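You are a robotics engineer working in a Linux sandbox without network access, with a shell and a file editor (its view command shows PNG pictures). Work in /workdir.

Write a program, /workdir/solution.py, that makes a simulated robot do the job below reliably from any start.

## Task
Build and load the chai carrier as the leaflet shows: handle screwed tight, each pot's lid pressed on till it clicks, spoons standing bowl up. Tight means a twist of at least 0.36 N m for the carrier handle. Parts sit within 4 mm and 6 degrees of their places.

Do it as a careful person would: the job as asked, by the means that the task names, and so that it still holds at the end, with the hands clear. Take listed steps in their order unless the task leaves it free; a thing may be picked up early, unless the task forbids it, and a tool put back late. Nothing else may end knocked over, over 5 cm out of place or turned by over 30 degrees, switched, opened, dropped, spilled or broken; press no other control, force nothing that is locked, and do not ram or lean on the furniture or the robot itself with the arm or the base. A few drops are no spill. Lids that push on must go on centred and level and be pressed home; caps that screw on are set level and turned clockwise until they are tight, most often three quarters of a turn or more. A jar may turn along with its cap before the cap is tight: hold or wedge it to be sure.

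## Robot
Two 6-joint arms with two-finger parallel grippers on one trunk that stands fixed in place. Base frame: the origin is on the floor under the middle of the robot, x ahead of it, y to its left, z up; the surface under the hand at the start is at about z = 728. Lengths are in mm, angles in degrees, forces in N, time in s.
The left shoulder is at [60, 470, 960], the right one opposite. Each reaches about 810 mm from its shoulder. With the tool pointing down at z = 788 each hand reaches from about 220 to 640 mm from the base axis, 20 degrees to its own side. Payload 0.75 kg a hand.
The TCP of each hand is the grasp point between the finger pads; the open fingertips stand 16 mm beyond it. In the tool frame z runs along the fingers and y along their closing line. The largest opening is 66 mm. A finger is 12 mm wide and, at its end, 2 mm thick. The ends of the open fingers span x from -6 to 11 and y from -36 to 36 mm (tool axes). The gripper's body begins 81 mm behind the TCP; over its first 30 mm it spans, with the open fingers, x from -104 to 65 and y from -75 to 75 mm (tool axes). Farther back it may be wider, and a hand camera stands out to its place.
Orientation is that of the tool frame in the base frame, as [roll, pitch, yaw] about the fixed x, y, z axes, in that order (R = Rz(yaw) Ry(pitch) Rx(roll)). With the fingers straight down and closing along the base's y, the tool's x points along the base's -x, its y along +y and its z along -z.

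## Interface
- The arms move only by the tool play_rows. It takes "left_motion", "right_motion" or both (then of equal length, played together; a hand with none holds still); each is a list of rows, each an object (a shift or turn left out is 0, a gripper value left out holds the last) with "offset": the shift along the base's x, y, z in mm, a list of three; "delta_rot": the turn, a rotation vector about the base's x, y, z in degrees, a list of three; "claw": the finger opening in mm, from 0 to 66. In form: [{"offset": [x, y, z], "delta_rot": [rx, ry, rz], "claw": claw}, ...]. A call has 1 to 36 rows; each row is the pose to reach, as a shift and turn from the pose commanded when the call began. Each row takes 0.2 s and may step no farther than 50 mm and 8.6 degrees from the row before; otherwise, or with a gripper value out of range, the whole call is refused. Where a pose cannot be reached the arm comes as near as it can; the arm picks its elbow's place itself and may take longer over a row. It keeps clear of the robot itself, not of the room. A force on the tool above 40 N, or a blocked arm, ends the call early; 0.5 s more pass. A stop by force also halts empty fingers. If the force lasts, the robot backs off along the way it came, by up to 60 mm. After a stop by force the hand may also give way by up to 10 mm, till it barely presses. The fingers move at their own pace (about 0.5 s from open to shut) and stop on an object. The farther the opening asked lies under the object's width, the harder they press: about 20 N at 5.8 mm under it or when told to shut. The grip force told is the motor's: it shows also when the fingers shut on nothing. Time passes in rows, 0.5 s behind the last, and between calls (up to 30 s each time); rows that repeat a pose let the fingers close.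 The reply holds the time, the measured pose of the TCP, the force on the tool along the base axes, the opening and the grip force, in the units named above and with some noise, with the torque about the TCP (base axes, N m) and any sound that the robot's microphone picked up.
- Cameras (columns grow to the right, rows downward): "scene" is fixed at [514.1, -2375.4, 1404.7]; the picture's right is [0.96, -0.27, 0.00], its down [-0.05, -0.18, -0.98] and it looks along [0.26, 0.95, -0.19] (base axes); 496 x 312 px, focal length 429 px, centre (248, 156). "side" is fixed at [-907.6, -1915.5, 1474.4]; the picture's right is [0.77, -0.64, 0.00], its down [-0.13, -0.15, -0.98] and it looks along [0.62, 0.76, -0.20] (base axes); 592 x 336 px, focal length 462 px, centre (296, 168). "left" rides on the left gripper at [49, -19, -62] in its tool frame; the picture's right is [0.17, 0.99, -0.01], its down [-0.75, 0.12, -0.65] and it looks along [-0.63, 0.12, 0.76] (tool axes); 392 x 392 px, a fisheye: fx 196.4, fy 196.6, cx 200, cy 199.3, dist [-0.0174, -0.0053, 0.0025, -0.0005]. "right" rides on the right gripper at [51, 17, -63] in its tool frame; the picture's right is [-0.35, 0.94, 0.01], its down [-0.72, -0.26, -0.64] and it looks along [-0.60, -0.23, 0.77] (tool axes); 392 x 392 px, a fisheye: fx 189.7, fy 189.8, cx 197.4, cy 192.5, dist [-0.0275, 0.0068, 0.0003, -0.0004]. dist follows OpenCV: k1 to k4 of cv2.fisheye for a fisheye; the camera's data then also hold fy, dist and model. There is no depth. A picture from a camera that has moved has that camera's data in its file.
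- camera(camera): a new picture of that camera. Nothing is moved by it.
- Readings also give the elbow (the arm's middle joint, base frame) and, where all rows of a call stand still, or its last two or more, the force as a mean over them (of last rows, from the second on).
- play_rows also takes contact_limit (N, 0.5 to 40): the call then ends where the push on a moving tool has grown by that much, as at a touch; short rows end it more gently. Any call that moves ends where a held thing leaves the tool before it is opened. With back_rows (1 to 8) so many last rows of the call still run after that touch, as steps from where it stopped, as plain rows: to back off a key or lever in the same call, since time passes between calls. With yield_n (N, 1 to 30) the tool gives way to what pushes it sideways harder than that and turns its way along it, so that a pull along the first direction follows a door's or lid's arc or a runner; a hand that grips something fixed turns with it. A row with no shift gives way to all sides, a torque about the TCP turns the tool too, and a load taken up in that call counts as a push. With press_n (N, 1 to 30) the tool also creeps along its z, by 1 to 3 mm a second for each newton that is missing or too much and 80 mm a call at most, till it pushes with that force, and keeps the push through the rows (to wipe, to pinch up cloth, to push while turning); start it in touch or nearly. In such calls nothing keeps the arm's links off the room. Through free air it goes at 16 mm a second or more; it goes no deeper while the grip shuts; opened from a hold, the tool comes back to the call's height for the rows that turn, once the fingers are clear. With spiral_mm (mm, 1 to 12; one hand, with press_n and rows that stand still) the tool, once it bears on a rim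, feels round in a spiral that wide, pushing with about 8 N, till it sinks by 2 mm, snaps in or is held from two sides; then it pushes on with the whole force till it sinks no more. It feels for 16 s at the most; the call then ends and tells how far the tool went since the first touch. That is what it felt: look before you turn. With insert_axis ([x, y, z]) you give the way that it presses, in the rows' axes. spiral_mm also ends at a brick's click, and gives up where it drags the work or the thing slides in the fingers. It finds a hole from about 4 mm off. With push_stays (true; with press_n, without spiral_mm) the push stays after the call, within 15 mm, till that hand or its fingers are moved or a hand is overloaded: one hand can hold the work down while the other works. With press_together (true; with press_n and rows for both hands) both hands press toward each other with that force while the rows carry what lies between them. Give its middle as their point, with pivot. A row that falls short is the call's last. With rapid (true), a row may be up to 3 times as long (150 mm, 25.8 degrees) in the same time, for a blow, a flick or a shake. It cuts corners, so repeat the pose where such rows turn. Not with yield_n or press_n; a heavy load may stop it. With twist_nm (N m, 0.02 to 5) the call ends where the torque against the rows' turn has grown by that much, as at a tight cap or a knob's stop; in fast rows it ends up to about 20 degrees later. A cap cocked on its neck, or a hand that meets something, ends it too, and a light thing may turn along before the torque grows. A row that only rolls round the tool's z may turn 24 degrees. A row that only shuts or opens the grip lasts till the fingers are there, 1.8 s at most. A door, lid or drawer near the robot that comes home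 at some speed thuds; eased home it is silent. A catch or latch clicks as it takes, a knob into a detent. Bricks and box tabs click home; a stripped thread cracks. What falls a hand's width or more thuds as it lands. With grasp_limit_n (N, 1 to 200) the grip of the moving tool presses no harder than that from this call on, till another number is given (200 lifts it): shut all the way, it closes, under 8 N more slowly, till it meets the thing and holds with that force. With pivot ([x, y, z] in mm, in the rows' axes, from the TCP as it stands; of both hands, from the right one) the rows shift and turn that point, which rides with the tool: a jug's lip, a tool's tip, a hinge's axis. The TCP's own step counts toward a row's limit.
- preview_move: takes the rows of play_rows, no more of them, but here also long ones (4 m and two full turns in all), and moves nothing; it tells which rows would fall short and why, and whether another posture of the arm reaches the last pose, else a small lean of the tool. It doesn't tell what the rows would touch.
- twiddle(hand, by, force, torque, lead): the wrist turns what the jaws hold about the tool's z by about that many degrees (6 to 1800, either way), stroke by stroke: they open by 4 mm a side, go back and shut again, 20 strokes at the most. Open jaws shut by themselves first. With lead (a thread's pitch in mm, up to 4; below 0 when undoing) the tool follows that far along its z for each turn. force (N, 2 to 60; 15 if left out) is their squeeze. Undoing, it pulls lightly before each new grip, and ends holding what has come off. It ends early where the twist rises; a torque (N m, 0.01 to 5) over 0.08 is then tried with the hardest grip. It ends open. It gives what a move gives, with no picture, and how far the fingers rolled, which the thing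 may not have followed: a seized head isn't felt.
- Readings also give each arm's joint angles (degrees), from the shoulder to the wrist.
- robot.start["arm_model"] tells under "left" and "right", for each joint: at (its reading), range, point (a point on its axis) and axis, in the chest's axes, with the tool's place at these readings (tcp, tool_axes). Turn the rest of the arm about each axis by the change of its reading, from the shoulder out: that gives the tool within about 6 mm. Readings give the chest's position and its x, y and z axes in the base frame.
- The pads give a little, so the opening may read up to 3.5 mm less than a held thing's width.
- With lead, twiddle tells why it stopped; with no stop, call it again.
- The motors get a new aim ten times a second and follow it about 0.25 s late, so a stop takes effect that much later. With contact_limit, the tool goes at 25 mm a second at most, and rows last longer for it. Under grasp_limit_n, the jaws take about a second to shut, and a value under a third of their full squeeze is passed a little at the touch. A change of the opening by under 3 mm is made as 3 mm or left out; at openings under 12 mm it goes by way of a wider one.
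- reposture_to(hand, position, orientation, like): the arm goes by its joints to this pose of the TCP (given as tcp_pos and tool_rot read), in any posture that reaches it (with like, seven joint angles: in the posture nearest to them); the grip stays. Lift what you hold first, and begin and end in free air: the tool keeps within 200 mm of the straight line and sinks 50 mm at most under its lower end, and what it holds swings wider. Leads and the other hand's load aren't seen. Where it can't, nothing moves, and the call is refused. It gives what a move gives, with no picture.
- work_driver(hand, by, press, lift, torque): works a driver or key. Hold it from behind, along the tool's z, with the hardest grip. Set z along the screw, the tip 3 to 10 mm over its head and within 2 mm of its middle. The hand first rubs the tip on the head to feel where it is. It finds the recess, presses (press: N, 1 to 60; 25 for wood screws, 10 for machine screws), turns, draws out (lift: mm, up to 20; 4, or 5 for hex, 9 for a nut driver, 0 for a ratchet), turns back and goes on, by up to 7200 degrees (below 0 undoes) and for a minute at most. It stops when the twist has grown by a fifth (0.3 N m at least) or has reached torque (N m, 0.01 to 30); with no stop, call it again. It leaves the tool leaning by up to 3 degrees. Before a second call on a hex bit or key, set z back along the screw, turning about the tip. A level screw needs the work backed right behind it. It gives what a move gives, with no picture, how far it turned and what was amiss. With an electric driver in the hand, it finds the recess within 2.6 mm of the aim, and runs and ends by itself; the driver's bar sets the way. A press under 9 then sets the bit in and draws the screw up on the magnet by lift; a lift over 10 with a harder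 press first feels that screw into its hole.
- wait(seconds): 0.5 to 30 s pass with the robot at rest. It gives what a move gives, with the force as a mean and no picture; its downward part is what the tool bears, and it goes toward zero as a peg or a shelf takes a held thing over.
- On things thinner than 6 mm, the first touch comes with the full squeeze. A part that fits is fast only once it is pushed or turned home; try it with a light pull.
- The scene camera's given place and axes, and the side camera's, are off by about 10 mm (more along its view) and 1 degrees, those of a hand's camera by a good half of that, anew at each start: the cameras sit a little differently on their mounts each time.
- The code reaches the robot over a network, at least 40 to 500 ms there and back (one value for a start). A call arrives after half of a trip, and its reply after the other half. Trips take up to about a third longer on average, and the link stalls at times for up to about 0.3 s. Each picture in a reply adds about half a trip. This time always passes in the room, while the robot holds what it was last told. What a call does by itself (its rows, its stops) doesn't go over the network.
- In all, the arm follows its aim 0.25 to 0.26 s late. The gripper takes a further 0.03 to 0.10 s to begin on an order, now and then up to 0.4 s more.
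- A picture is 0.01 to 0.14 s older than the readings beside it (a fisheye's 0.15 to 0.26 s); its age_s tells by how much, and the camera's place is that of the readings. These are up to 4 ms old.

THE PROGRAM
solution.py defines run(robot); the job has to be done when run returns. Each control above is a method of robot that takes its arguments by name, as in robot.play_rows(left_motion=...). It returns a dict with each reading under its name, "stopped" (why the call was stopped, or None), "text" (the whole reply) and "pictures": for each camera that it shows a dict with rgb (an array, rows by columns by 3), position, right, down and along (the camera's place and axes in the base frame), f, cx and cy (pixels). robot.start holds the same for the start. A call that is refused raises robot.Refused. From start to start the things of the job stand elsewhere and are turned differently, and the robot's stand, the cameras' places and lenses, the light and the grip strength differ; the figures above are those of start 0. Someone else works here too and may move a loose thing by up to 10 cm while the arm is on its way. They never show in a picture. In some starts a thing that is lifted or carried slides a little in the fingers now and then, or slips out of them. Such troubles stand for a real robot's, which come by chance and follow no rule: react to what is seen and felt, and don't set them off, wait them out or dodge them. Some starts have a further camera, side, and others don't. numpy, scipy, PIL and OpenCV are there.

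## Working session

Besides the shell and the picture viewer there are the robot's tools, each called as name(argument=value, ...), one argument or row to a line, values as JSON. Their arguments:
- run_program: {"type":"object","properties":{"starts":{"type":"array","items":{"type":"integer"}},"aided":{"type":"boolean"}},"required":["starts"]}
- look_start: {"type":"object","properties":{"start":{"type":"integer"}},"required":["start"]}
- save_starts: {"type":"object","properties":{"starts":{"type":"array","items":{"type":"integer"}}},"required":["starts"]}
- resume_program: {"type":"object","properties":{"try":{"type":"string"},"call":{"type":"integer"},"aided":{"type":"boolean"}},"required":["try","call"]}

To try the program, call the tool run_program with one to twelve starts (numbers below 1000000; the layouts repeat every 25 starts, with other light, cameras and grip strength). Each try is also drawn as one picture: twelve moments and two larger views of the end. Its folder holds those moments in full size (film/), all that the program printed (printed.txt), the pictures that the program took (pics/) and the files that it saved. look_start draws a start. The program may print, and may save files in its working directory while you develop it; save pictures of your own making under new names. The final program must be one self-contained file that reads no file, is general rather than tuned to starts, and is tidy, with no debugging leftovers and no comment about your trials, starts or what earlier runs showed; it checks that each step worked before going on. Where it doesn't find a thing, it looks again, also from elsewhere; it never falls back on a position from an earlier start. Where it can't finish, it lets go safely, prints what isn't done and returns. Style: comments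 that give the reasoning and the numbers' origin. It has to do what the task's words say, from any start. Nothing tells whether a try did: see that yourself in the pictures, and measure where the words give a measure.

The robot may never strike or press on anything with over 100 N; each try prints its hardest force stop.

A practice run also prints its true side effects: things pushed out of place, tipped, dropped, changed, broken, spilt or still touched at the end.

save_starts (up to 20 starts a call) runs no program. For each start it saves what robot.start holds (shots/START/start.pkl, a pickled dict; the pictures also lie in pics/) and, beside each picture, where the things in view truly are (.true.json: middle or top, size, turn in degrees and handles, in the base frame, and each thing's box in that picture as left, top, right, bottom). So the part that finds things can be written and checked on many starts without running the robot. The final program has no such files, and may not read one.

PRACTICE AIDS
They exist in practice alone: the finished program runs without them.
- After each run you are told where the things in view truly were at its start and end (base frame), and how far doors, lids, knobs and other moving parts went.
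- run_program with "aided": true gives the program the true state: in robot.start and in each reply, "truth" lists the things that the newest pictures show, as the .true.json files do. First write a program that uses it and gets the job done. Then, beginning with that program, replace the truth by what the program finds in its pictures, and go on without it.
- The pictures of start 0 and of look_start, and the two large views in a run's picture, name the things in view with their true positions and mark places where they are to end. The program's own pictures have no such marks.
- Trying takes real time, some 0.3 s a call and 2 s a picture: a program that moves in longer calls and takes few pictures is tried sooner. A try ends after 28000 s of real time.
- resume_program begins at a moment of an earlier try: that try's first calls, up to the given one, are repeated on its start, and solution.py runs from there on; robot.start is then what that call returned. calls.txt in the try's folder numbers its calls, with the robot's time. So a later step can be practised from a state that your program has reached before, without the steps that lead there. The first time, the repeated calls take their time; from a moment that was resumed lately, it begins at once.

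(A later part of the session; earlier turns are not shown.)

```bash
cd /workdir && wc -l src/* && cat src/80_job.py
```

```text
   128 src/10_geometry.py
   210 src/20_arm.py
   229 src/30_view.py
   176 src/35_shapes.py
   140 src/40_calib.py
   184 src/45_find.py
   212 src/50_room.py
   157 src/55_survey.py
   138 src/60_plan.py
   337 src/70_skills.py
   241 src/80_job.py
    67 src/90_run.py
    86 src/dev.py
  2305 total
# --------------------------------------------------------------------------------------
# The job.
# --------------------------------------------------------------------------------------
CARRIER_BODY = box((-165, 165), (-77, 77), (0, PLATE_SEAT))
LOADED_CARRIER = np.vstack([SHAPES["base"].spheres, rod(40 * Z, 150 * Z, 6, 10), spheres(ring(174 * Z, 32, 16)[:, :3], 9)]
                           + [rod(hole + 30 * Z, hole + 75 * Z, 29, 15) for hole in BIG_HOLES]
                           + [rod(hole + 40 * Z, hole + 115 * Z, 12, 10) for hole in SPOON_HOLES])


def apart(a, b):
    return norm((origin(a) - origin(b))[:2])


def straight_way(start, goal, step):
    return np.array([between(start, goal, part) for part in np.linspace(0, 1, int(apart(start, goal) / step) + 2)])


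def tow_way(room, goal):
    """Poses by which the carrier slides to about the goal, keeping as far as it can from
    what stands beside its way, and the least gap. Found stage by stage on a lattice."""
    line = straight_way(room.one("base").pose, goal, 8)
    side, yaw = combos(np.arange(-60, 61, 4), np.arange(-22.5, 23, 1.5))
    poses = line[:, None] @ shift(np.outer(side, X)) @ turn(2, yaw)
    others = room.obstacles(room.carrier() + room.all("rest"))
    gaps = np.array([clearance(row, [CARRIER_BODY], others) for row in poses])
    costs = np.exp(-gaps / 4) + 0.01 * ((side / 30)**2 + (yaw / 10)**2)
    # In the end one hand has to stand upright over the stud: 560 mm from its shoulder at most.
    far = np.min([norm((origin(poses[-1]) - origin(arm.shoulder))[:, :2]) for arm in room.arms], 0)
    costs[-1] = 4 * costs[-1] + 0.1 * np.maximum(far - 555, 0)
    steps = cdist(*[np.c_[side / 4, yaw / 1.5]] * 2)
    steps = np.where(steps < 1.5, 0.004 * steps, np.inf)
    total, came = np.where((side == 0) & (yaw == 0), 0, np.inf), []
    for cost in costs[1:]:
        came.append((total + steps).argmin(1))
        total = (total + steps).min(1) + cost
    way = [total.argmin()]
    for before in came[::-1]:
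        way.insert(0, before[way[0]])
    return poses[np.arange(len(way)), way], gaps[np.arange(len(way)), way].min()


def slide_carrier(room, arm, way, hand):
    """Take the hand along with the carrier, keeping its pose in the carrier's axes."""
    q, ok = arm.solve(way @ hand)
    if not ok.all():
        raise Trouble("the carrier's way is out of reach")
    arm.follow(q[1:])
    arm.follow([2 * q[-1] - arm.q])  # the soft arm lags under the drag: go on by as much
    note('towed', untwist(inv(arm.true_pose(q[-1])) @ arm.pose), tsay('base'), tsay('handle'))  #DEV
    arm.follow([arm.q])
    move_carrier(room, level(arm.pose @ inv(hand), room.table))


def rest_spots(room, stations, spots=None):
    """Where the plate's rest may go, on the given spots or anywhere free, and what will be in
    the way there once the loaded carrier is at the stations."""
    rest = room.one("rest")
    later = np.vstack([room.obstacles(room.carrier() + [rest])]
                      + [spheres(apply(pose, LOADED_CARRIER[:, :3]), LOADED_CARRIER[:, 3]) for pose in stations])
    if spots is None:
        spots = free_spots(room, rest, later, 4)
    return (spots[:, None] @ HALF_TURN).reshape(-1, 4, 4), later


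def move_rest(room, stations, spots=None):
    spots, later = rest_spots(room, stations, spots)
    plan = Plan(room, room.one("rest"), spots, later=later)
    pick(room, plan)
    put_down(room, plan.arm, plan.target)


def bring_near(room):
    """The base stands too far off for an upright hand, so it takes the place of the rest: one
    hand holds the rest up while the other pulls the carrier by its plate."""
    base, plate = room.one("base"), room.one("plate")
    if not room.homes:
        room.wanted["rest"] = 1
        take_stock(room, [view for arm in room.arms for view in room.look_at(arm, room.centre)], patch(room.centre, 200))
        room.homes = {name: level(room.one(name).pose, room.table) for name in ("rest", "base")}
    rest, (way, gap) = room.one("rest"), tow_way(room, room.homes["rest"])
    note('tow gap', gap)  #DEV
    if apart(way[0], way[-1]) < 25:
        return
    spots, later = rest_spots(room, way[-1:])
    others = room.obstacles(room.carrier() + [rest])
    lift, tow = min(((Plan(room, rest, spots, [arm], later),
                      Plan(room, plate, way[-1:] @ plate.seat, [room.other(arm)], others, grips=WEB_GRIPS))
                     for arm in room.arms), key=lambda plans: plans[0].cost + plans[1].cost)
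    pick(room, lift)
    room.park(lift.arm)
    grasp(room, tow)
    slide_carrier(room, tow.arm, way, inv(way[0]) @ tow.arm.pose)
    release(tow.arm)
    if not locate_carrier(room, [tow.arm.look()]) or apart(base.pose, way[-1]) > 25:
        raise Trouble("the carrier has not come along")
    room.park(tow.arm)
    put_down(room, lift.arm, best_place(room, lift.arm, *rest_spots(room, [base.pose])))


def pushing_hands(x):
    """Poses of the shut fingers in touch with the plate's near edge, x from its middle."""
    hands = Grips(([x, -84, -11], np.arange(20, 161, 10), TILTS[1:9], 16, 0, 0, 0))
    for _ in range(4):
        gaps = clearance(hands.poses, finger_pieces(0), rod([-80, -74, -2], [80, -74, -2], 0, 2))
        hands.poses = shift(np.outer(gaps, Y)) @ hands.poses
    return hands


def push_toward(room, home):
    """Push the carrier on by 80 mm at most, along a line through its middle. A line that passes
    beside the middle steers it, as if its friction acted 130 mm out."""
    base, plate = room.one("base"), room.one("plate")
    x, y, _, _, _, yaw = untwist(inv(base.pose) @ home)
    slant = np.clip(x / y, -0.35, 0.35)  # more, and the fingers would slide along the edge
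    way = base.pose @ shift(np.outer(np.linspace(-12, min(y - 4, 80), 12), [slant, 1, 0]))
    hands = pushing_hands(-74 * slant + np.clip(130**2 * np.radians(yaw) / max(y, 100), -25, 25))
    plan = Plan(room, plate, way[-1:] @ plate.seat, later=room.obstacles(room.carrier()), grips=hands)
    note('PUSH', plan.arm.side, plan.cost, x, y, yaw, 180 - lean(plan.grip), bearing(axis_of(plan.grip)), origin(plan.grip))  #DEV
    if plan.cost == np.inf:
        raise Trouble("no hand can get at the carrier's edge")
    arm, hand = plan.arm, plate.seat @ plan.grip
    room.park(room.other(arm))
    arm.grip(0)
    room.travel(arm, arm.solve(shift(30 * Z) @ way[0] @ hand)[0])
    arm.settle(way[0] @ hand, within=2.5, tries=2)
    slide_carrier(room, arm, way, hand)
    arm.move(base.pose @ shift([0, -25, 25]) @ hand, step=10)
    find_carrier(room)


def put_back(room):
    """Push the carrier home, since a grip on the handle might work it loose; then bring the
    rest home. The task allows 50 mm, of which half is left for errors."""
    base, rest, homes = room.one("base"), room.one("rest"), room.homes
    for _ in range(6):
        if apply(inv(base.pose), origin(homes["base"]))[1] < 18:
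            break
        way = straight_way(base.pose, homes["base"], 40)
        if clearance(way, [CARRIER_BODY], rest.spheres()).min() < 0:
            move_rest(room, [*(way @ shift(12 * X)), *(way @ shift(-12 * X)), base.pose @ shift(-50 * Y)])
        push_toward(room, homes["base"])
    if apart(base.pose, homes["base"]) > 40:
        raise Trouble("the carrier has not got back to its place")
    if apart(rest.pose, homes["rest"]) > 30:
        spots = homes["rest"] @ shift(box((0, -15, 15), (0, -15, 15), [0]))
        gaps = clearance(spots, rest.shape.pieces, room.obstacles([rest]))
        move_rest(room, [base.pose], spots[:1] if gaps[0] > 20 else spots[gaps >= min(gaps.max(), 6)])


# The task asks for 0.36 N m. The wrist's own friction reads as 0.1 more, and a margin is added.
TIGHT = 0.62
PITCH = 1.25  # an M8 thread


def turn_bar(arm):
    """One stroke clockwise, a call at a time since a thread comes tight within a few degrees.
    Gives the twist at its end."""
    arm.follow([arm.q], effort=pushing(arm, -3 * Z))
    twist_felt = 0.0
    while twist_felt < TIGHT and arm.q[5] < 156:
        arm.play([arm.command @ turn(2, min(16 if twist_felt < 0.2 else 2.5, 160 - arm.q[5]))])
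        twist_felt = arm.reply[arm.side + "_torque"][2]
        if twist_felt > .17: note('twist', arm.q[5], *feel(arm), tsay('handle'), tsay('base'))  #DEV
    arm.follow([arm.q - 0.5 * np.eye(6)[5]])
    return twist_felt


def on_bar(arm, handle):
    """The upright grip on the handle's bar that leaves the wrist most room to turn it."""
    grips = [frame(apply(handle.pose, (BAR_HEIGHT + 2) * Z), -Z, way * axis_of(handle.pose, 0)) for way in (1, -1)]
    q, ok = arm.solve(np.array(grips))
    return grips[np.where(ok & (q[:, 5] > -160), q[:, 5], np.inf).argmin()]


def find_bar(room, arm, handle):
    """Look how the handle stands on the stud; it may have turned any way."""
    views = [arm.look()]
    found = max((refit(Thing("handle", handle.pose @ turn(2, yaw)), views, slack=(5, 5, 3, 1, 1, 12))
                 for yaw in range(0, 180, 9)), key=lambda found: found.merit)
    note('bar', found.merit, apply(inv(room.one("base").pose), origin(found.pose)), bearing(axis_of(found.pose, 0)), tsay('handle'))  #DEV
    record('seen', views[0].index, 'handle', found.pose)  #DEV
    if found.merit < 1:
        handle.seat, room.in_work = None, handle
        raise Trouble("the handle does not stand on the stud")
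    handle.pose = found.pose
    handle.seat = shift(PLATE_SEAT * Z) @ turn(2, bearing(axis_of(inv(room.one("base").pose) @ found.pose, 0)))


def screw_on_handle(room):
    """One hand holds the carrier by its plate while the other turns the bar from above."""
    insert(room, "handle", THREAD_START * Z)
    handle, plate = room.one("handle"), room.one("plate")
    arm = room.nearest_arm(handle.middle)
    holder = room.other(arm)
    room.fixtures.append(rod(apply(handle.pose, 270 * Z), apply(handle.pose, 370 * Z), 130, 30))  # the turning hand
    plan = Plan(room, plate, plate.pose[None], [holder], grips=WEB_GRIPS)
    room.fixtures.pop()
    grasp(room, plan)
    arm.grip(44)
    room.travel(arm, arm.solve(shift(BACK * Z) @ on_bar(arm, handle))[0])
    find_bar(room, arm, handle)
    goal = on_bar(arm, handle)
    room.travel(arm, arm.solve(shift(BACK * Z) @ goal)[0])
    for _ in range(14):  # half a turn each; the thread is about four turns long
        arm.move(goal, step=10)
        arm.settle(goal, within=1.2, tries=2)
        if not 13 < arm.grip(0) < 23:
            raise Trouble("the fingers missed the handle's bar")
        begin = arm.q[5]
        tight = turn_bar(arm) >= TIGHT
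        note('stroke', arm.q[5], origin(arm.pose) - origin(goal), *feel(arm), tsay('handle'), tsay('base'))  #DEV
        goal = goal @ turn(2, arm.q[5] - begin) @ shift((arm.q[5] - begin) / 360 * PITCH * Z)
        arm.grip(44)
        arm.move(shift(32 * Z) @ goal, step=12)
        if tight:
            break
        arm.follow(np.linspace(arm.q, arm.q - 180 * np.eye(6)[5], 24))
        goal = goal @ turn(2, 180)
    release(holder)
    move_carrier(room, plate.pose @ inv(plate.seat))
    find_bar(room, arm, handle)
    if not tight:
        raise Trouble("the handle turns but does not come tight")


# The leaflet's steps. Far holes are filled before near ones, which would be in the hand's way.
POTS = (("white", 40), ("green", -40))
STEPS = [
    ("the sleeve on the stud", insert, "sleeve", TRAY_FLOOR * Z),
    ("the ring plate on the base", insert, "plate", PLATE_SEAT * Z),
    ("the carrier within reach", bring_near),
    ("the handle screwed on tight", screw_on_handle),
    *[(f"glass {i + 1} in its hole", insert, "glass", spot)
      for i, spot in enumerate(box((50, -50, -128), (40, -40), [TRAY_FLOOR]))],
    *[(f"the {colour} pot in its hole", insert, colour + " pot", [128, y, TRAY_FLOOR]) for colour, y in POTS],
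    *[(f"the {colour} lid pressed on", insert, colour + " lid", [128, y, 66]) for colour, y in POTS],
    *[(f"the {which} spoon in its hole", insert, "spoon", [0, y, SPOON_SEAT]) for which, y in (("far", 58), ("near", -58))],
    ("the carrier and the plate's rest back in their places", put_back),
]
```

```bash
cd /workdir && cat src/70_skills.py
```

```text
# --------------------------------------------------------------------------------------
# Taking and placing.
# --------------------------------------------------------------------------------------
# Between flat pads a thing can slide down, or swing about the closing line. A swing that is
# tried may be off by half the step to the next; a spoon's thin tip needs the finest steps.
SLIPS = np.c_[tuple(combos((0, 6, 13), (0, 7, -7, 15, -15, 24, -24)))]
SPOON_SLIPS = np.c_[tuple(combos([0], np.arange(-21, 22, 1.5)))]


def pose_in_fingers(view, thing, guess):
    """The best Fit of a held thing. One view tells a lean poorly, and things seldom slip; so
    a slip counts only if clearly more of the outline fits with it, and less of it misses."""
    pads = view.tool @ shift([2.5, 0, 10 * (thing.kind not in ROUND)])
    slips, toll, slack, reaches = SLIPS, 4, (4, 0.8, 4, 1.5, 5, 1.5), (6, 4, 3, 2, 2)
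    if thing.kind == "spoon":
        slips, toll, slack, reaches = SPOON_SLIPS, 10, (0.7, 0.7, 0.7, 0.7, 1, 10), (3, 2, 2)

    def fitted(slide, swing, slack, toll):
        start = shift(-slide * Z) @ pads @ turn(1, swing) @ inv(pads) @ guess
        fit = Fit(thing.shape.outline, start, [view], slack, reaches, about=pads)
        score = (fit.share - 0.55) * fit.count  # a right pose has a share of 0.8, a wrong one 0.3
        if thing.kind == "spoon":  # its stem has to show up to the tip, and not beyond
            clearly = stands_out(view, apply(fit.pose, np.outer([3, 6, 9, 12, -7, -10, -13], Z)))[0]
            score += 30 * (clearly[:4].mean() - clearly[4:].min())
        return score - toll, fit

    fits = [fitted(0, 0, (2, 0.8, 2, 0.1, 0.1, 0.1) if thing.kind in ROUND else slack, 0)]
    fits += [fitted(slide, swing, slack, toll + 0.15 * (slide + abs(swing))) for slide, swing in slips]
    return max(fits, key=lambda pair: pair[0])[1]


def check_hold(room, arm):
    """Look how the thing sits in the fingers, and give the picture."""
    view, thing = arm.look(), arm.held
    record('prior', view.index, thing.name, view.tool @ arm.in_hand)  #DEV
    masked = copy.copy(view)
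    if thing.kind == "spoon":  # a hole behind it looks like its tip
        for hole in [*apply(room.one("block").pose, BLOCK_HOLES + 30 * Z), *apply(room.one("plate").pose, SPOON_HOLES)]:
            masked.clear = masked.clear & 1 - view.cover(ring(hole, 4.5, 8)[:, :3], 1)
    fit = pose_in_fingers(masked, thing, view.tool @ arm.in_hand)
    note('hold', thing.name, fit.share, fit.count, untwist(inv(view.tool) @ fit.pose @ inv(arm.in_hand)), arm.width)  #DEV
    if fit.share > 0.4:
        arm.in_hand = inv(view.tool) @ fit.pose
    thing.pose = view.tool @ arm.in_hand
    record('hold', view.index, thing.name, thing.pose)  #DEV
    return view


def look_closely(room, arm, thing):
    """Make sure that a thing is where it is thought to be, and measure it anew."""
    views, slack, about = [arm.look()], None, None
    if thing.stands_in_hole:  # the block shows its place better than the thin spoon does
        block = room.one("block")
        found = refit(block, views, room.resting())
        if found.merit > 1:
            for standing in [spoon for spoon in room.loose("spoon") if spoon.stands_in_hole] + [block]:
                standing.pose = found.pose @ inv(block.pose) @ standing.pose
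        slack, about = (0.3, 0.3, 0.3, 1.2, 1.2, 8), apply(thing.pose, 20 * Z)
    found = refit(thing, views, room.resting(), slack, about)
    if found.merit < 1.4 and not thing.stands_in_hole:
        found = refit_widely(thing, views, room.resting())
    note('seen', thing.name, found.merit, untwist(shift(-thing.middle) @ found.pose @ inv(thing.pose) @ shift(thing.middle)))  #DEV
    record('seen', views[0].index, thing.name, found.pose)  #DEV
    if found.merit < 1:
        raise Trouble(f"the {thing.name} is not where it should be")
    thing.pose = found.pose


def grasp(room, plan):
    """Go to a thing, look once more, and close the fingers on it."""
    thing, arm, grip = plan.thing, plan.arm, plan.grip
    note('PLAN', thing.name, arm.side, plan.final, plan.cost, 180 - lean(thing.pose @ grip), 180 - lean(plan.target @ grip), origin(grip), origin(plan.target))  #DEV
    room.in_work = thing
    if plan.cost == np.inf:
        raise Trouble(f"no hand can get at the {thing.name}")
    if not room.other(arm).held:
        room.park(room.other(arm))
    arm.grip(plan.opening)
    room.travel(arm, arm.solve(thing.pose @ grip @ shift(-BACK * Z))[0])
    look_closely(room, arm, thing)
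    goal = thing.pose @ grip
    arm.settle(goal @ shift(-36 * Z), within=1.5)
    arm.move(goal, step=8)
    arm.settle(goal, within=1.2, tries=2)
    note('at', untwist(inv(goal) @ arm.pose))  #DEV
    if norm(origin(arm.pose) - origin(goal)) > 7:
        raise Trouble(f"the fingers met something on their way to the {thing.name}")
    width = arm.grip(0)
    note('width', width, untwist(inv(goal) @ arm.pose))  #DEV
    if not max(plan.width - 5, 1.5) < width < plan.width + 4:
        raise Trouble(f"the fingers closed to {width} mm on the {thing.name}")
    arm.held, arm.held_width, arm.in_hand, arm.taken_from = thing, width, inv(arm.pose) @ thing.pose, thing.pose
    arm.in_hand[1, 3] = inv(plan.grip)[1, 3]  # the fingers have centred it


def pushing(arm, force):
    """The change of the motors' aims that makes the hand push with a force."""
    slope = slopes_of(lambda q: origin(arm.true_pose(q)), arm.q)[1]
    return np.degrees(np.degrees(force @ slope) / 1000 / JOINT_STIFFNESS)


def enter(arm, rim):
    """Lower what is held through the pose at which it meets the rim of its seat. Where it
    lands on the rim, feel round in widening circles with a light push till it sinks. Not so
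    with a spoon: its tip would stick, and it would only swing in the fingers."""
    radii = {"spoon": (), "lid": (1.2, 2.2, 3.2)}.get(arm.held.kind, (1.0, 1.8, 2.6, 3.5, 4.5))
    arm.settle(shift(3.5 * Z) @ rim, within=0.6)
    note('over', origin(arm.pose) - origin(rim))  #DEV
    arm.move(shift(-6.5 * Z) @ rim, step=2.5)
    for radius in (*radii, None):
        off = origin(arm.pose) - origin(rim)
        note('enter', radius, off, *feel(arm)[:1])  #DEV
        if off[2] < -3.8 or radius is None:
            break
        spots = np.vstack([radius * heading(np.arange(0, 361, 40) + 100 * radius), 0 * Z])
        arm.follow(arm.solve(shift(spots + off[2] * Z) @ rim)[0], effort=pushing(arm, -4 * Z))
    if off[2] > 0:  # it met the rim early, so it hangs that much lower than was thought
        arm.in_hand = inv(arm.pose) @ shift(-(off[2] + 1) * Z) @ arm.pose @ arm.in_hand
    return off[2] < -3.8


def lower(arm, goal, beyond=3.0):
    """Go down till what is held rests, a little at a time so that nothing is forced. Gives
    how far above the goal the hand has stopped."""
    height = (origin(arm.pose) - origin(goal))[2]
    for aim in np.linspace(height, -beyond, int(abs(height) / 15) + 2)[1:]:
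        arm.move(shift(aim * Z) @ goal, step=5)
        height = (origin(arm.pose) - origin(goal))[2]
        if height > aim + 6:
            break
    return height


def centre(arm, goal):
    """A glass has some 3 mm of play in its hole. Where the hand has strayed in setting it
    down, ease it up and set it down again, aiming off by as much."""
    aim = 0 * Z
    for _ in range(4):
        off = origin(arm.pose) - origin(goal)
        if norm(off[:2]) < 1:
            break
        aim = aim - 0.7 * off * [1, 1, 0]
        arm.move(shift(aim + (off[2] + 4) * Z) @ goal)
        arm.move(shift(aim + min(off[2] - 1.5, -1) * Z) @ goal, step=3)


# A spoon is let go once its tip is 5 mm into the socket, since the hand has no room lower down.
SPOON_SEAT, SPOON_SLIDE = 6.0, 8.0
THREAD_START = PLATE_SEAT + 5  # the handle drops this far onto the stud before it has to be turned
# How far above its seat a part meets the rim of the hole, the stud, or the pot.
ENTRY = {"glass": PLATE_SEAT - TRAY_FLOOR, "pot": PLATE_SEAT - TRAY_FLOOR, "spoon": PLATE_SEAT - SPOON_SEAT - SPOON_SLIDE,
         "sleeve": STUD_TOP - TRAY_FLOOR, "plate": STUD_TOP - PLATE_SEAT + 3, "handle": STUD_TOP - THREAD_START, "lid": 8}


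def best_place(room, arm, targets, obstacles=None):
    """Which of the targets suits the way that the thing is held."""
    hold = copy.copy(GRIPS[arm.held.kind])
    hold.poses, hold.openings = inv(arm.in_hand)[None], np.array([min(arm.width + 12, WIDE_OPEN)])
    costs = rate(room, arm, arm.held, hold, targets, room.obstacles() if obstacles is None else obstacles)[:, 0]
    if costs.min(initial=np.inf) == np.inf:
        raise Trouble(f"the {arm.held.name} cannot be placed as it is held")
    return targets[costs.argmin()]


def hover(room, arm, seats):
    """Bring what is held over its seat, and look at both till nothing is left to correct.
    Gives the seat, turned as suits the hand."""
    base, kind, seen = room.one("base"), arm.held.kind, False
    above = (ENTRY[kind] + (30 if kind == "spoon" else 14)) * Z  # its tip has to show clear of the hole
    past = 10 * Z - 110 * Y if kind == "plate" else 35 * Z  # from here it hides less of the carrier
    aside = 0 * Z
    for _ in range(5):
        seat = inv(base.pose) @ best_place(room, arm, base.pose @ seats)
        seats = seats[axis_of(seats, 0) @ axis_of(seat, 0) > 0.8]
        room.travel(arm, arm.solve(base.pose @ shift(aside + above) @ seat @ inv(arm.in_hand))[0])
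        view = check_hold(room, arm)
        seen |= locate_carrier(room, [view], origin(seat) + ENTRY[kind] * Z)
        record('carrier', view.index, room.top_of_carrier().name, room.top_of_carrier().pose)  #DEV
        left = untwist(inv(base.pose @ shift(above) @ seat) @ arm.held.pose)
        if seen and norm(left[:3]) < 8 and norm(left[3:]) < 5:
            return seat
        if aside.any() and not seen:
            raise Trouble("the carrier is not where it was")
        aside = past * (not seen)
    raise Trouble(f"the {arm.held.name} does not keep still in the fingers")


def release(arm):
    """Open a little and draw the fingers back, as far as the arm can."""
    if arm.held:
        arm.let_go()
    arm.grip(arm.width + 12)
    for back in (BACK, BACK * 0.7, BACK * 0.4):
        path = arm.straight(arm.pose @ shift(-back * Z), step=10)
        if path:
            arm.follow(path)
            break


def pick(room, plan):
    grasp(room, plan)
    plan.arm.move(shift(STROKE[plan.thing.kind] * Z) @ plan.arm.pose, step=10)
    check_hold(room, plan.arm)


# Where the hand aims at each try at a hole: twice where it is seen, then round about that.
AIMS = [0 * Z, 0 * Z, *(2.0 * heading(np.array([0, 120, 240, 60, 180, 300])))]


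def put_down(room, arm, target):
    """Set what is held on the table, or a spoon back into its block."""
    thing = arm.held
    depth = 30 * (thing.kind == "spoon" and lean(target) < 20)
    for aim in AIMS if depth else AIMS[:1]:
        room.travel(arm, arm.solve(shift((depth + 20) * Z) @ target @ inv(arm.in_hand))[0])
        check_hold(room, arm)
        goal = shift(aim) @ target @ inv(arm.in_hand)
        down = (not depth or enter(arm, shift(depth * Z) @ goal)) and lower(arm, goal) < 7
        note('put', origin(arm.pose) - origin(goal))  #DEV
        if down:
            release(arm)
            thing.pose = target
            return look_closely(room, arm, thing)
        arm.move(shift(20 * Z) @ arm.pose, step=10)
    raise Trouble(f"something is in the way of the {thing.name}")


def fetch(room, thing, seats):
    """Take a part, by way of other spots if need be, in a grip that suits one of the seats.
    Gives the arm that holds it."""
    base = room.one("base")
    for _ in range(4):
        plan = Plan(room, thing, base.pose @ seats, relay=thing.kind != "plate")
        if plan.final:
            pick(room, plan)
            return plan.arm
        if thing.stands_in_hole:
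            spin = inv(thing.pose) @ plan.target
            grasp(room, plan)
            plan.arm.move(thing.pose @ spin @ inv(plan.arm.in_hand))
            release(plan.arm)
        else:
            pick(room, plan)
            put_down(room, plan.arm, plan.target)
    raise Trouble(f"no grip on the {thing.name} leads to its place")


def choose(room, name, targets):
    """Of like parts that suit the targets about equally, one from the right: the glasses'
    holes that are left for later are hard to reach from there."""
    loose = room.loose(name)
    if not loose:
        raise Trouble(f"no loose {name} is to be seen")
    return loose[0] if len(loose) == 1 else min(
        loose, key=lambda thing: min(Plan(room, thing, targets).cost, 9) + thing.middle[1] / 200)


def insert(room, name, spot):
    """Fetch a part and lower it into its seat at a spot of the carrier."""
    if any(thing.seat is not None and norm(origin(thing.seat) - spot) < 10 for thing in room.all(name)):
        return
    slide = SPOON_SLIDE * Z * (name == "spoon")
    seats = shift(spot + slide) @ (HALF_TURN if name == "plate" else ANY_TURN)
    thing = choose(room, name, room.one("base").pose @ seats)
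    arm = fetch(room, thing, seats)
    for aim in AIMS:
        seat = hover(room, arm, seats)
        goal = shift(aim) @ room.one("base").pose @ seat @ inv(arm.in_hand)
        rim = shift(ENTRY[thing.kind] * Z) @ goal
        arm.heard = ""
        home = enter(arm, rim)
        if home and thing.kind == "lid":
            press_on(arm)
        elif home:
            beyond = 0.5 if thing.kind in ("plate", "spoon") else 3  # pressed down, the plate would tip
            home = lower(arm, goal, beyond) < max(4, 0.2 * ENTRY[thing.kind])
        if home and thing.kind == "handle":  # beside the stud it sinks too, by tipping the plate
            home = locate_carrier(room, [arm.look()])
        if home and thing.kind in ("glass", "pot"):
            centre(arm, goal)
        note('down', home, origin(arm.pose) - origin(goal), rel(thing.kind, spot))  #DEV
        if home:
            thing.seat = shift(-slide) @ seat
            release(arm)
            return inspect(room, thing, [arm.look()])
        arm.move(shift(14 * Z) @ rim, step=8)
    raise Trouble(f"the {thing.name} does not go into its place")


def press_on(arm):
    """Press a lid ever harder till it snaps home, which takes 25 N at most."""
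    def snapped():
        return "snap" in arm.heard or "click" in arm.heard

    start = arm.pose
    for force in (5, 10, 14, 18, 22, 26, 30):
        note('press', force, origin(arm.pose) - origin(start), *feel(arm)[:2])  #DEV
        if snapped() or arm.reply[arm.side + "_wrist_force"][2] > 33:  # the robot stops at 40
            break
        arm.follow([arm.q], effort=pushing(arm, -force * Z))
    arm.guess_command()  # ease off outright: a hard push may have reset the command unannounced
    arm.fix_command()
    note('eased', origin(arm.pose) - origin(start), *feel(arm)[:2])  #DEV
    if not snapped():
        arm.move(shift(25 * Z) @ start, step=8)
        raise Trouble(f"the {arm.held.name} does not click home")


def spoon_shows(room, spoon, views):
    """How clearly a spoon is seen to stand in its hole: about 1.2 if it does, 0.4 if not."""
    foot = origin(spoon.pose)
    others = [other for other in room.resting() if other is not spoon]
    return spoon_at(foot, views, others).merit * np.max(stems(views, patch(foot, 3), room.table))


def inspect(room, thing, views):
    """Make sure that a part which was felt to go home also sits in its seat, within the
    task's 4 mm and 6 degrees. One that is clearly seen out of it counts as loose again."""
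    locate_carrier(room, views, origin(thing.seat))
    thing.pose = room.one("base").pose @ thing.seat
    seated = refit(thing, views, room.resting(), (0.5, 0.5, 0.5, 0.3, 0.3, 10), reaches=(3, 2))
    found = refit(thing, views, room.resting(), (5, 5, 5, 4, 4, 10))
    note('INSPECT', thing.name, seated.merit, found.merit, found.in_view, found.middle - thing.middle, lean(found.pose), rel(thing.kind, origin(thing.seat)))  #DEV
    record('seen', views[0].index, thing.name, found.pose)  #DEV
    astray = found.merit > max(1.4, 2 * seated.merit) and (norm(found.middle - thing.middle) > 4 or lean(found.pose) > 6)
    if thing.kind == "plate":  # it may lie on top of its pins
        astray |= origin(found.pose)[2] > room.table + PLATE_SEAT + 6
    elif thing.kind == "handle":  # it topples unless it is on the stud
        astray |= max(found.merit, seated.merit) < 0.8
    elif thing.kind == "spoon":  # so does a spoon, but it is harder to see: if in doubt, look from elsewhere
        note('spoon shows', spoon_shows(room, thing, views))  #DEV
        astray = spoon_shows(room, thing, views) < 0.55 and spoon_shows(room, thing, look_round(room, thing.middle)) < 0.6
    if astray:
        thing.pose, thing.seat = found.pose, None
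        raise Trouble(f"the {thing.name} does not sit in its place")
```

```bash
cd /workdir && cat src/90_run.py src/dev.py tools/mock.py tools/par.sh
```

```text
def set_aside(room, arm):
    """Put what is held back where it came from, or else on any free spot."""
    thing = arm.held
    turns = ANY_TURN if thing.kind in ROUND else HALF_TURN
    spots = arm.taken_from[None]
    if thing.kind not in ("plate", "spoon"):  # these two go nowhere but on their rest or block
        spots = spots[clearance(spots, thing.shape.pieces, room.obstacles()) > 0]
        spots = np.vstack([spots, free_spots(room, thing, room.obstacles())])
    put_down(room, arm, best_place(room, arm, (spots[:, None] @ turns).reshape(-1, 4, 4)))


def set_down_here(room, arm):
    """The last resort: lower what is held till it rests on whatever is below."""
    arm.guess_command()
    arm.fix_command()
    lowest = apply(arm.pose @ arm.in_hand, arm.held.shape.corners)[:, 2].min()
    lower(arm, shift((room.table - lowest) * Z) @ arm.pose)
    release(arm)


def clear_hands(room):
    """Let go of everything without dropping it, and take the hands away."""
    for arm in sorted(room.arms, key=lambda arm: bool(arm.held and arm.held.seat is None)):
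        for unload in (set_aside, set_aside, set_down_here, set_down_here):
            try:
                if arm.held and arm.held.seat is None:
                    unload(room, arm)
                elif not room.is_parked(arm):
                    release(arm)
                room.park(arm)
                break
            except (Trouble, arm.robot.Refused) as trouble:
                print(f"While clearing the {arm.side} hand: {trouble}.")
                room.failed.append(arm.pose)


TRIES = 5


def attempt(robot, room, what, step, *args):
    """Do a step; after trouble, let go, see how things stand now, and try again."""
    for tries in range(TRIES):
        try:
            if tries and room.ground is not None:
                look_again(room, everywhere=tries > 1)
            step(room, *args)
            checkpoint(room)  #DEV
            room.failed = []
            return True
        except (Trouble, robot.Refused) as trouble:
            print(f"Trouble with {what}: {trouble}.")
            note('TROUBLE at', '>'.join(f.name for f in traceback.extract_tb(trouble.__traceback__)[1:]))  #DEV
            room.failed += [arm.pose for arm in room.arms if not room.is_parked(arm)]
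            clear_hands(room)
    return False


def run(robot):
    room = Room(robot)
    steps = [("the parts found", prepare)] + STEPS
    room, steps = resume(robot, room, steps)  #DEV
    while steps and attempt(robot, room, *steps[0]):
        steps.pop(0)
    if len(steps) > 1 and room.homes and attempt(robot, room, *steps[-1]):  # tidy up all the same
        steps.pop()
    clear_hands(room)
    print("Not done: " + "; ".join(step[0] for step in steps) + "." if steps else "The carrier is built and loaded.")
# ---------------- development only ----------------
import pickle, time, traceback, sys, io
np.set_printoptions(precision=1, suppress=True, linewidth=220)
DEV = {'views': [], 'calls': 0, 'log': [], 'truth': {}, 'clock': 0, 'rec': []}
def _fmt(a): return round(float(a), 2) if isinstance(a, (float, np.floating)) else a
def note(*a): print(f"[{DEV['calls']}/{len(DEV['views'])}]", *map(_fmt, a))
def record(tag, *a): DEV['rec'].append((tag, DEV['calls'], len(DEV['views']), a))
class Spy:
    def __init__(s, robot): s._r = robot; s.start = robot.start; s.Refused = robot.Refused
    def __getattr__(s, name):
        f = getattr(s._r, name)
        def call(**kw):
            r = f(**kw); DEV['calls'] += 1
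            DEV.update({k: v for k, v in r.items() if k.endswith(('_tcp_pos', '_grip_force'))})
            if 'truth' in r:
                for t in r['truth']:
                    old = [o for o in DEV['truth'] if o['name'] == t['name'] and all(norm(np.subtract(o['centre'], n['centre'])) > 9 for n in r['truth'] if n['name'] == t['name'])]
                    d = [round(norm(np.subtract(DEV[a + '_tcp_pos'], t['centre']))) for a in ('left', 'right')]
                    held = any(DEV[a + '_grip_force'] > 5 and k < (130 + 120 * ('slide_carrier' in [f.name for f in traceback.extract_stack()])) for a, k in zip(('left', 'right'), d))
                    if old and not held and not ('spoon' in t['name'] and t['tilt'] < 8 and min(d) < 50) and 'slide_carrier' not in [f.name for f in traceback.extract_stack()] and not DEV.get('quiet') and all(norm(np.subtract(o['centre'], t['centre'])) > 9 for o in DEV['truth'] if o['name'] == t['name']):
                        note('!!MOVED', t['name'], old[0]['centre'], t['centre'], t['tilt'], 'hands', d)
                DEV['truth'] = r['truth']
            DEV['clock'] = r.get('clock', DEV['clock'])
            DEV['log'].append((DEV['calls'], name, kw, {k: v for k, v in r.items() if k not in ('pictures',)}))
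            extra = {k: v for k, v in r.items() if not k.startswith(('left_', 'right_', 'chest', 'head', 'left joints', 'right joints')) and k not in ('text', 'truth', 'pictures', 'clock', 'taken', 'stops so far') and v}
            if extra: note('   robot says', extra)
            return r
        return call
_look = Arm.look
def _devlook(self):
    v = _look(self); v.index = len(DEV['views']); v.truth = DEV['truth']; v.call = DEV['calls']; c = copy.copy(v); c.rgb = cv2.imencode('.png', v.rgb)[1]; c.clear = cv2.imencode('.png', v.clear)[1]; DEV['views'].append(c); return v
Arm.look = _devlook
_follow = Arm.follow
def _devfollow(self, path, **o):
    q0 = self.q.copy(); r = _follow(self, path, **o)
    record('follow', self.side, q0, np.array(path), self.q.copy(), self.aim(), self.sense.copy(), self.command_known, r, getattr(self.held, 'name', None)); return r
Arm.follow = _devfollow
def feel(a): return np.r_[a.reply[a.side + '_wrist_force']], 100 * np.r_[a.reply[a.side + '_torque']], a.width, a.reply[a.side + '_grip_force']
View.__getstate__ = lambda s: {k: v for k, v in s.__dict__.items() if k != 'tone'}
class _P(pickle.Pickler):
    def persistent_id(s, o):
        if isinstance(o, Spy): return 'ROBOT'
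        if isinstance(o, type) and globals().get(o.__name__) is o and o.__module__ == Arm.__module__: return o.__name__
def dump(name, obj):
    with open(name, 'wb') as f: _P(f).dump(obj)
def load(name, robot=None):
    class U(pickle.Unpickler):
        def persistent_load(s, pid): return robot if pid == 'ROBOT' else globals()[pid]
    return U(open(name, 'rb')).load()
RESUME = None
DEV['step'] = 0
def checkpoint(room):
    dump(f'ck_{DEV["step"]}.pkl', (DEV['calls'], room)); note('CHECKPOINT', DEV['step'], 'clock', DEV['clock']); DEV['step'] += 1
    if DEV['step'] > DEV.get('last', 99): raise SystemExit
def resume(robot, room, steps):
    if not RESUME: return room, steps
    DEV['calls'], room = load(f'/workdir/runs/{RESUME[0]}/ck_{RESUME[1]}.pkl', robot); DEV['step'] = RESUME[1] + 1
    if isinstance(room, tuple): room = room[0]; room.homes = {'rest': room.rest_home, 'base': room.base_home}; room.wanted = dict(STOCK, rest=1); room.in_work = None
    for t in room.things: t.shape = SHAPES[t.kind]
    return room, steps[DEV['step']:]
def rel(name, spot=None):
    "true pose relative to the base"
    b = true('base')
    if not b: return None
    b = b[0]; B = shift([*b['centre'][:2], b['foot_top_z'][0]]) @ turn(2, wrap(b['yaw'] + 90, 180) - 90)
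    r = [(apply(inv(B), t['centre'])[:2], t['foot_top_z'][0] - b['foot_top_z'][0], t['tilt']) for t in true(name) if t['name'].endswith(name)]
    return [x for x in r if spot is None or norm(x[0] - np.array(spot)[:2]) < 30]
def stock_errors(room):
    out = []
    for t in room.things:
        T = [x for x in DEV['truth'] if x['name'].endswith(t.kind) and (t.name == t.kind or t.name.split()[0] in x['name'])]
        e = min([norm((t.middle - x['centre'])[:2]) for x in T], default=0)
        if e > 10: out.append((t.name, t.middle, round(e)))
    return out
def true(name): return [t for t in DEV['truth'] if name in t['name']]
def tsay(name): return [(t['centre'], t['yaw'], t['tilt']) for t in true(name)]
_run = run
def run(robot):
    t0 = time.time(); DEV['truth'] = robot.start.get('truth', {})
    if RESUME: Room.__init__ = lambda *a: None
    try: _run(Spy(robot))
    except SystemExit: pass
    except Exception: print(traceback.format_exc())
    finally:
        dump('views.pkl', DEV['views']); dump('log.pkl', DEV['log']); dump('rec.pkl', DEV['rec'])
        import resource; print('real', round(time.time() - t0), 'MB', resource.getrusage(0).ru_maxrss // 1000, 'cpu', round(time.process_time())); print(' ' * 3000)
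exec(open('/workdir/tools/off.py').read())
LOG=[];W={'w':0,'turn':0}
def note(*a): LOG.append(a)
def play(self,commands,claw=None,**o):
    self.command=commands[-1];q=self.aim()
    if len(commands)==1: W['turn']+=q[5]-self.q[5];self.q=self.q.copy();self.q[5]=q[5]
    if claw is not None: self.width=W['w'] if claw==0 else min(claw,66)
    self.reply=dict(self.reply);self.reply[self.side+'_torque']=[0,0,.7*(W['turn']>1480)];W['rows']+=len(commands);W['calls']+=1
def follow(self,path,effort=0.,**o):
    self.q=np.array(path[-1]);self.command=forward(self.nominal,self.q);self.heard+='click';W['rows']+=len(path)+1;W['calls']+=1
    self.reply=dict(self.reply);self.reply[self.side+'_elbow']=origin(self.shoulder@turn(2,self.q[0])@turn(1,self.q[1])@shift(UPPER_ARM))
class V0: index=0
Arm.play=play;Arm.follow=follow;Arm.look=lambda s:V0();Arm.fix_command=lambda s:None
def refit(t,*a,**k): t=copy.copy(t);t.merit=2;t.in_view=1;return t
def check_hold(room,arm): arm.held.pose=arm.pose@arm.in_hand;return V0()
def locate_carrier(*a): return True
def inspect(room,t,v): t.pose=room.one('base').pose@t.seat;W['w']=17
def search(name,*a,**k): return [Thing('rest',W['rest'])]
def find_bar(room,arm,h): h.seat=shift(41*Z)@turn(2,np.random.uniform(0,180));h.pose=room.one("base").pose@h.seat
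_grasp=grasp
def grasp(room,plan): W['w']=plan.width;_grasp(room,plan);W['w']=17
def load_room(d):
    room=rd(d,'room');room.failed=[];room.homes={};room.wanted=dict(STOCK);room.floor=room.table;room.fixtures.append(DECK)
    for t in room.things: t.shape=SHAPES[t.kind];t.seat=None
    for a in room.arms: a.heard='';a.extra_trail=np.zeros((2,6));a.effort=0
    if not room.all('sleeve'): room.things.append(Thing('sleeve',shift([*[t for t in truth(20) if 'sleeve' in t['name']][0]['centre'][:2],room.table])))
    room.ground=ConvexHull(np.vstack([apply(t.pose,t.shape.corners)[:,:2] for t in room.things if t.name in STOCK])).equations
    W.update(rest=shift(-19*Z)@room.one('plate').pose,turn=0,rows=0,calls=0)
    if d.endswith('t21'): W['rest']=W['rest']@turn(2,18)
    return room
if __name__=='__main__':
  sel=eval(sys.argv[2]) if len(sys.argv)>2 else range(25)
  for d in [surveys()[i] for i in sel][int(sys.argv[1])::2]:
    room=load_room(d);t0=time.time();LOG.clear();out=''
    for what,step,*args in STEPS:
        try: step(room,*args)
        except Trouble as e:
            out=f'FAIL {what}: {e} @'+'>'.join(f.name for f in traceback.extract_tb(e.__traceback__)[2:]);dump(f'/tmp/fail{d.split("start")[1]}.pkl',room);break
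    P=[l for l in LOG if l[0]=='PLAN']
    print(d.split('start')[1],f"cpu{time.time()-t0:.0f} sim{W['rows']*.2+W['calls']*.8:.0f}",*[f"{l[1].split()[-1][:2]}{l[2][0]}{l[5]:.0f}/{l[6]:.0f}{'' if l[3] else '>'}:{l[4]:.1f}" for l in P if not l[3] or l[4]>4],*[f'gap{l[1]:.0f}' for l in LOG if l[0]=='tow gap'],out,flush=True)
#!/bin/bash
export OMP_NUM_THREADS=1 OPENBLAS_NUM_THREADS=1
(python3 "$1" 0 "${@:2}" > /tmp/a.txt 2>/tmp/ea.txt & python3 "$1" 1 "${@:2}" > /tmp/b.txt 2>/tmp/eb.txt; wait); cat /tmp/a.txt /tmp/b.txt | sed 's/np.float..//g' | sort -s -n -k1,1; cat /tmp/ea.txt /tmp/eb.txt | grep -v '[~^]\{3\}' | tail -7
```

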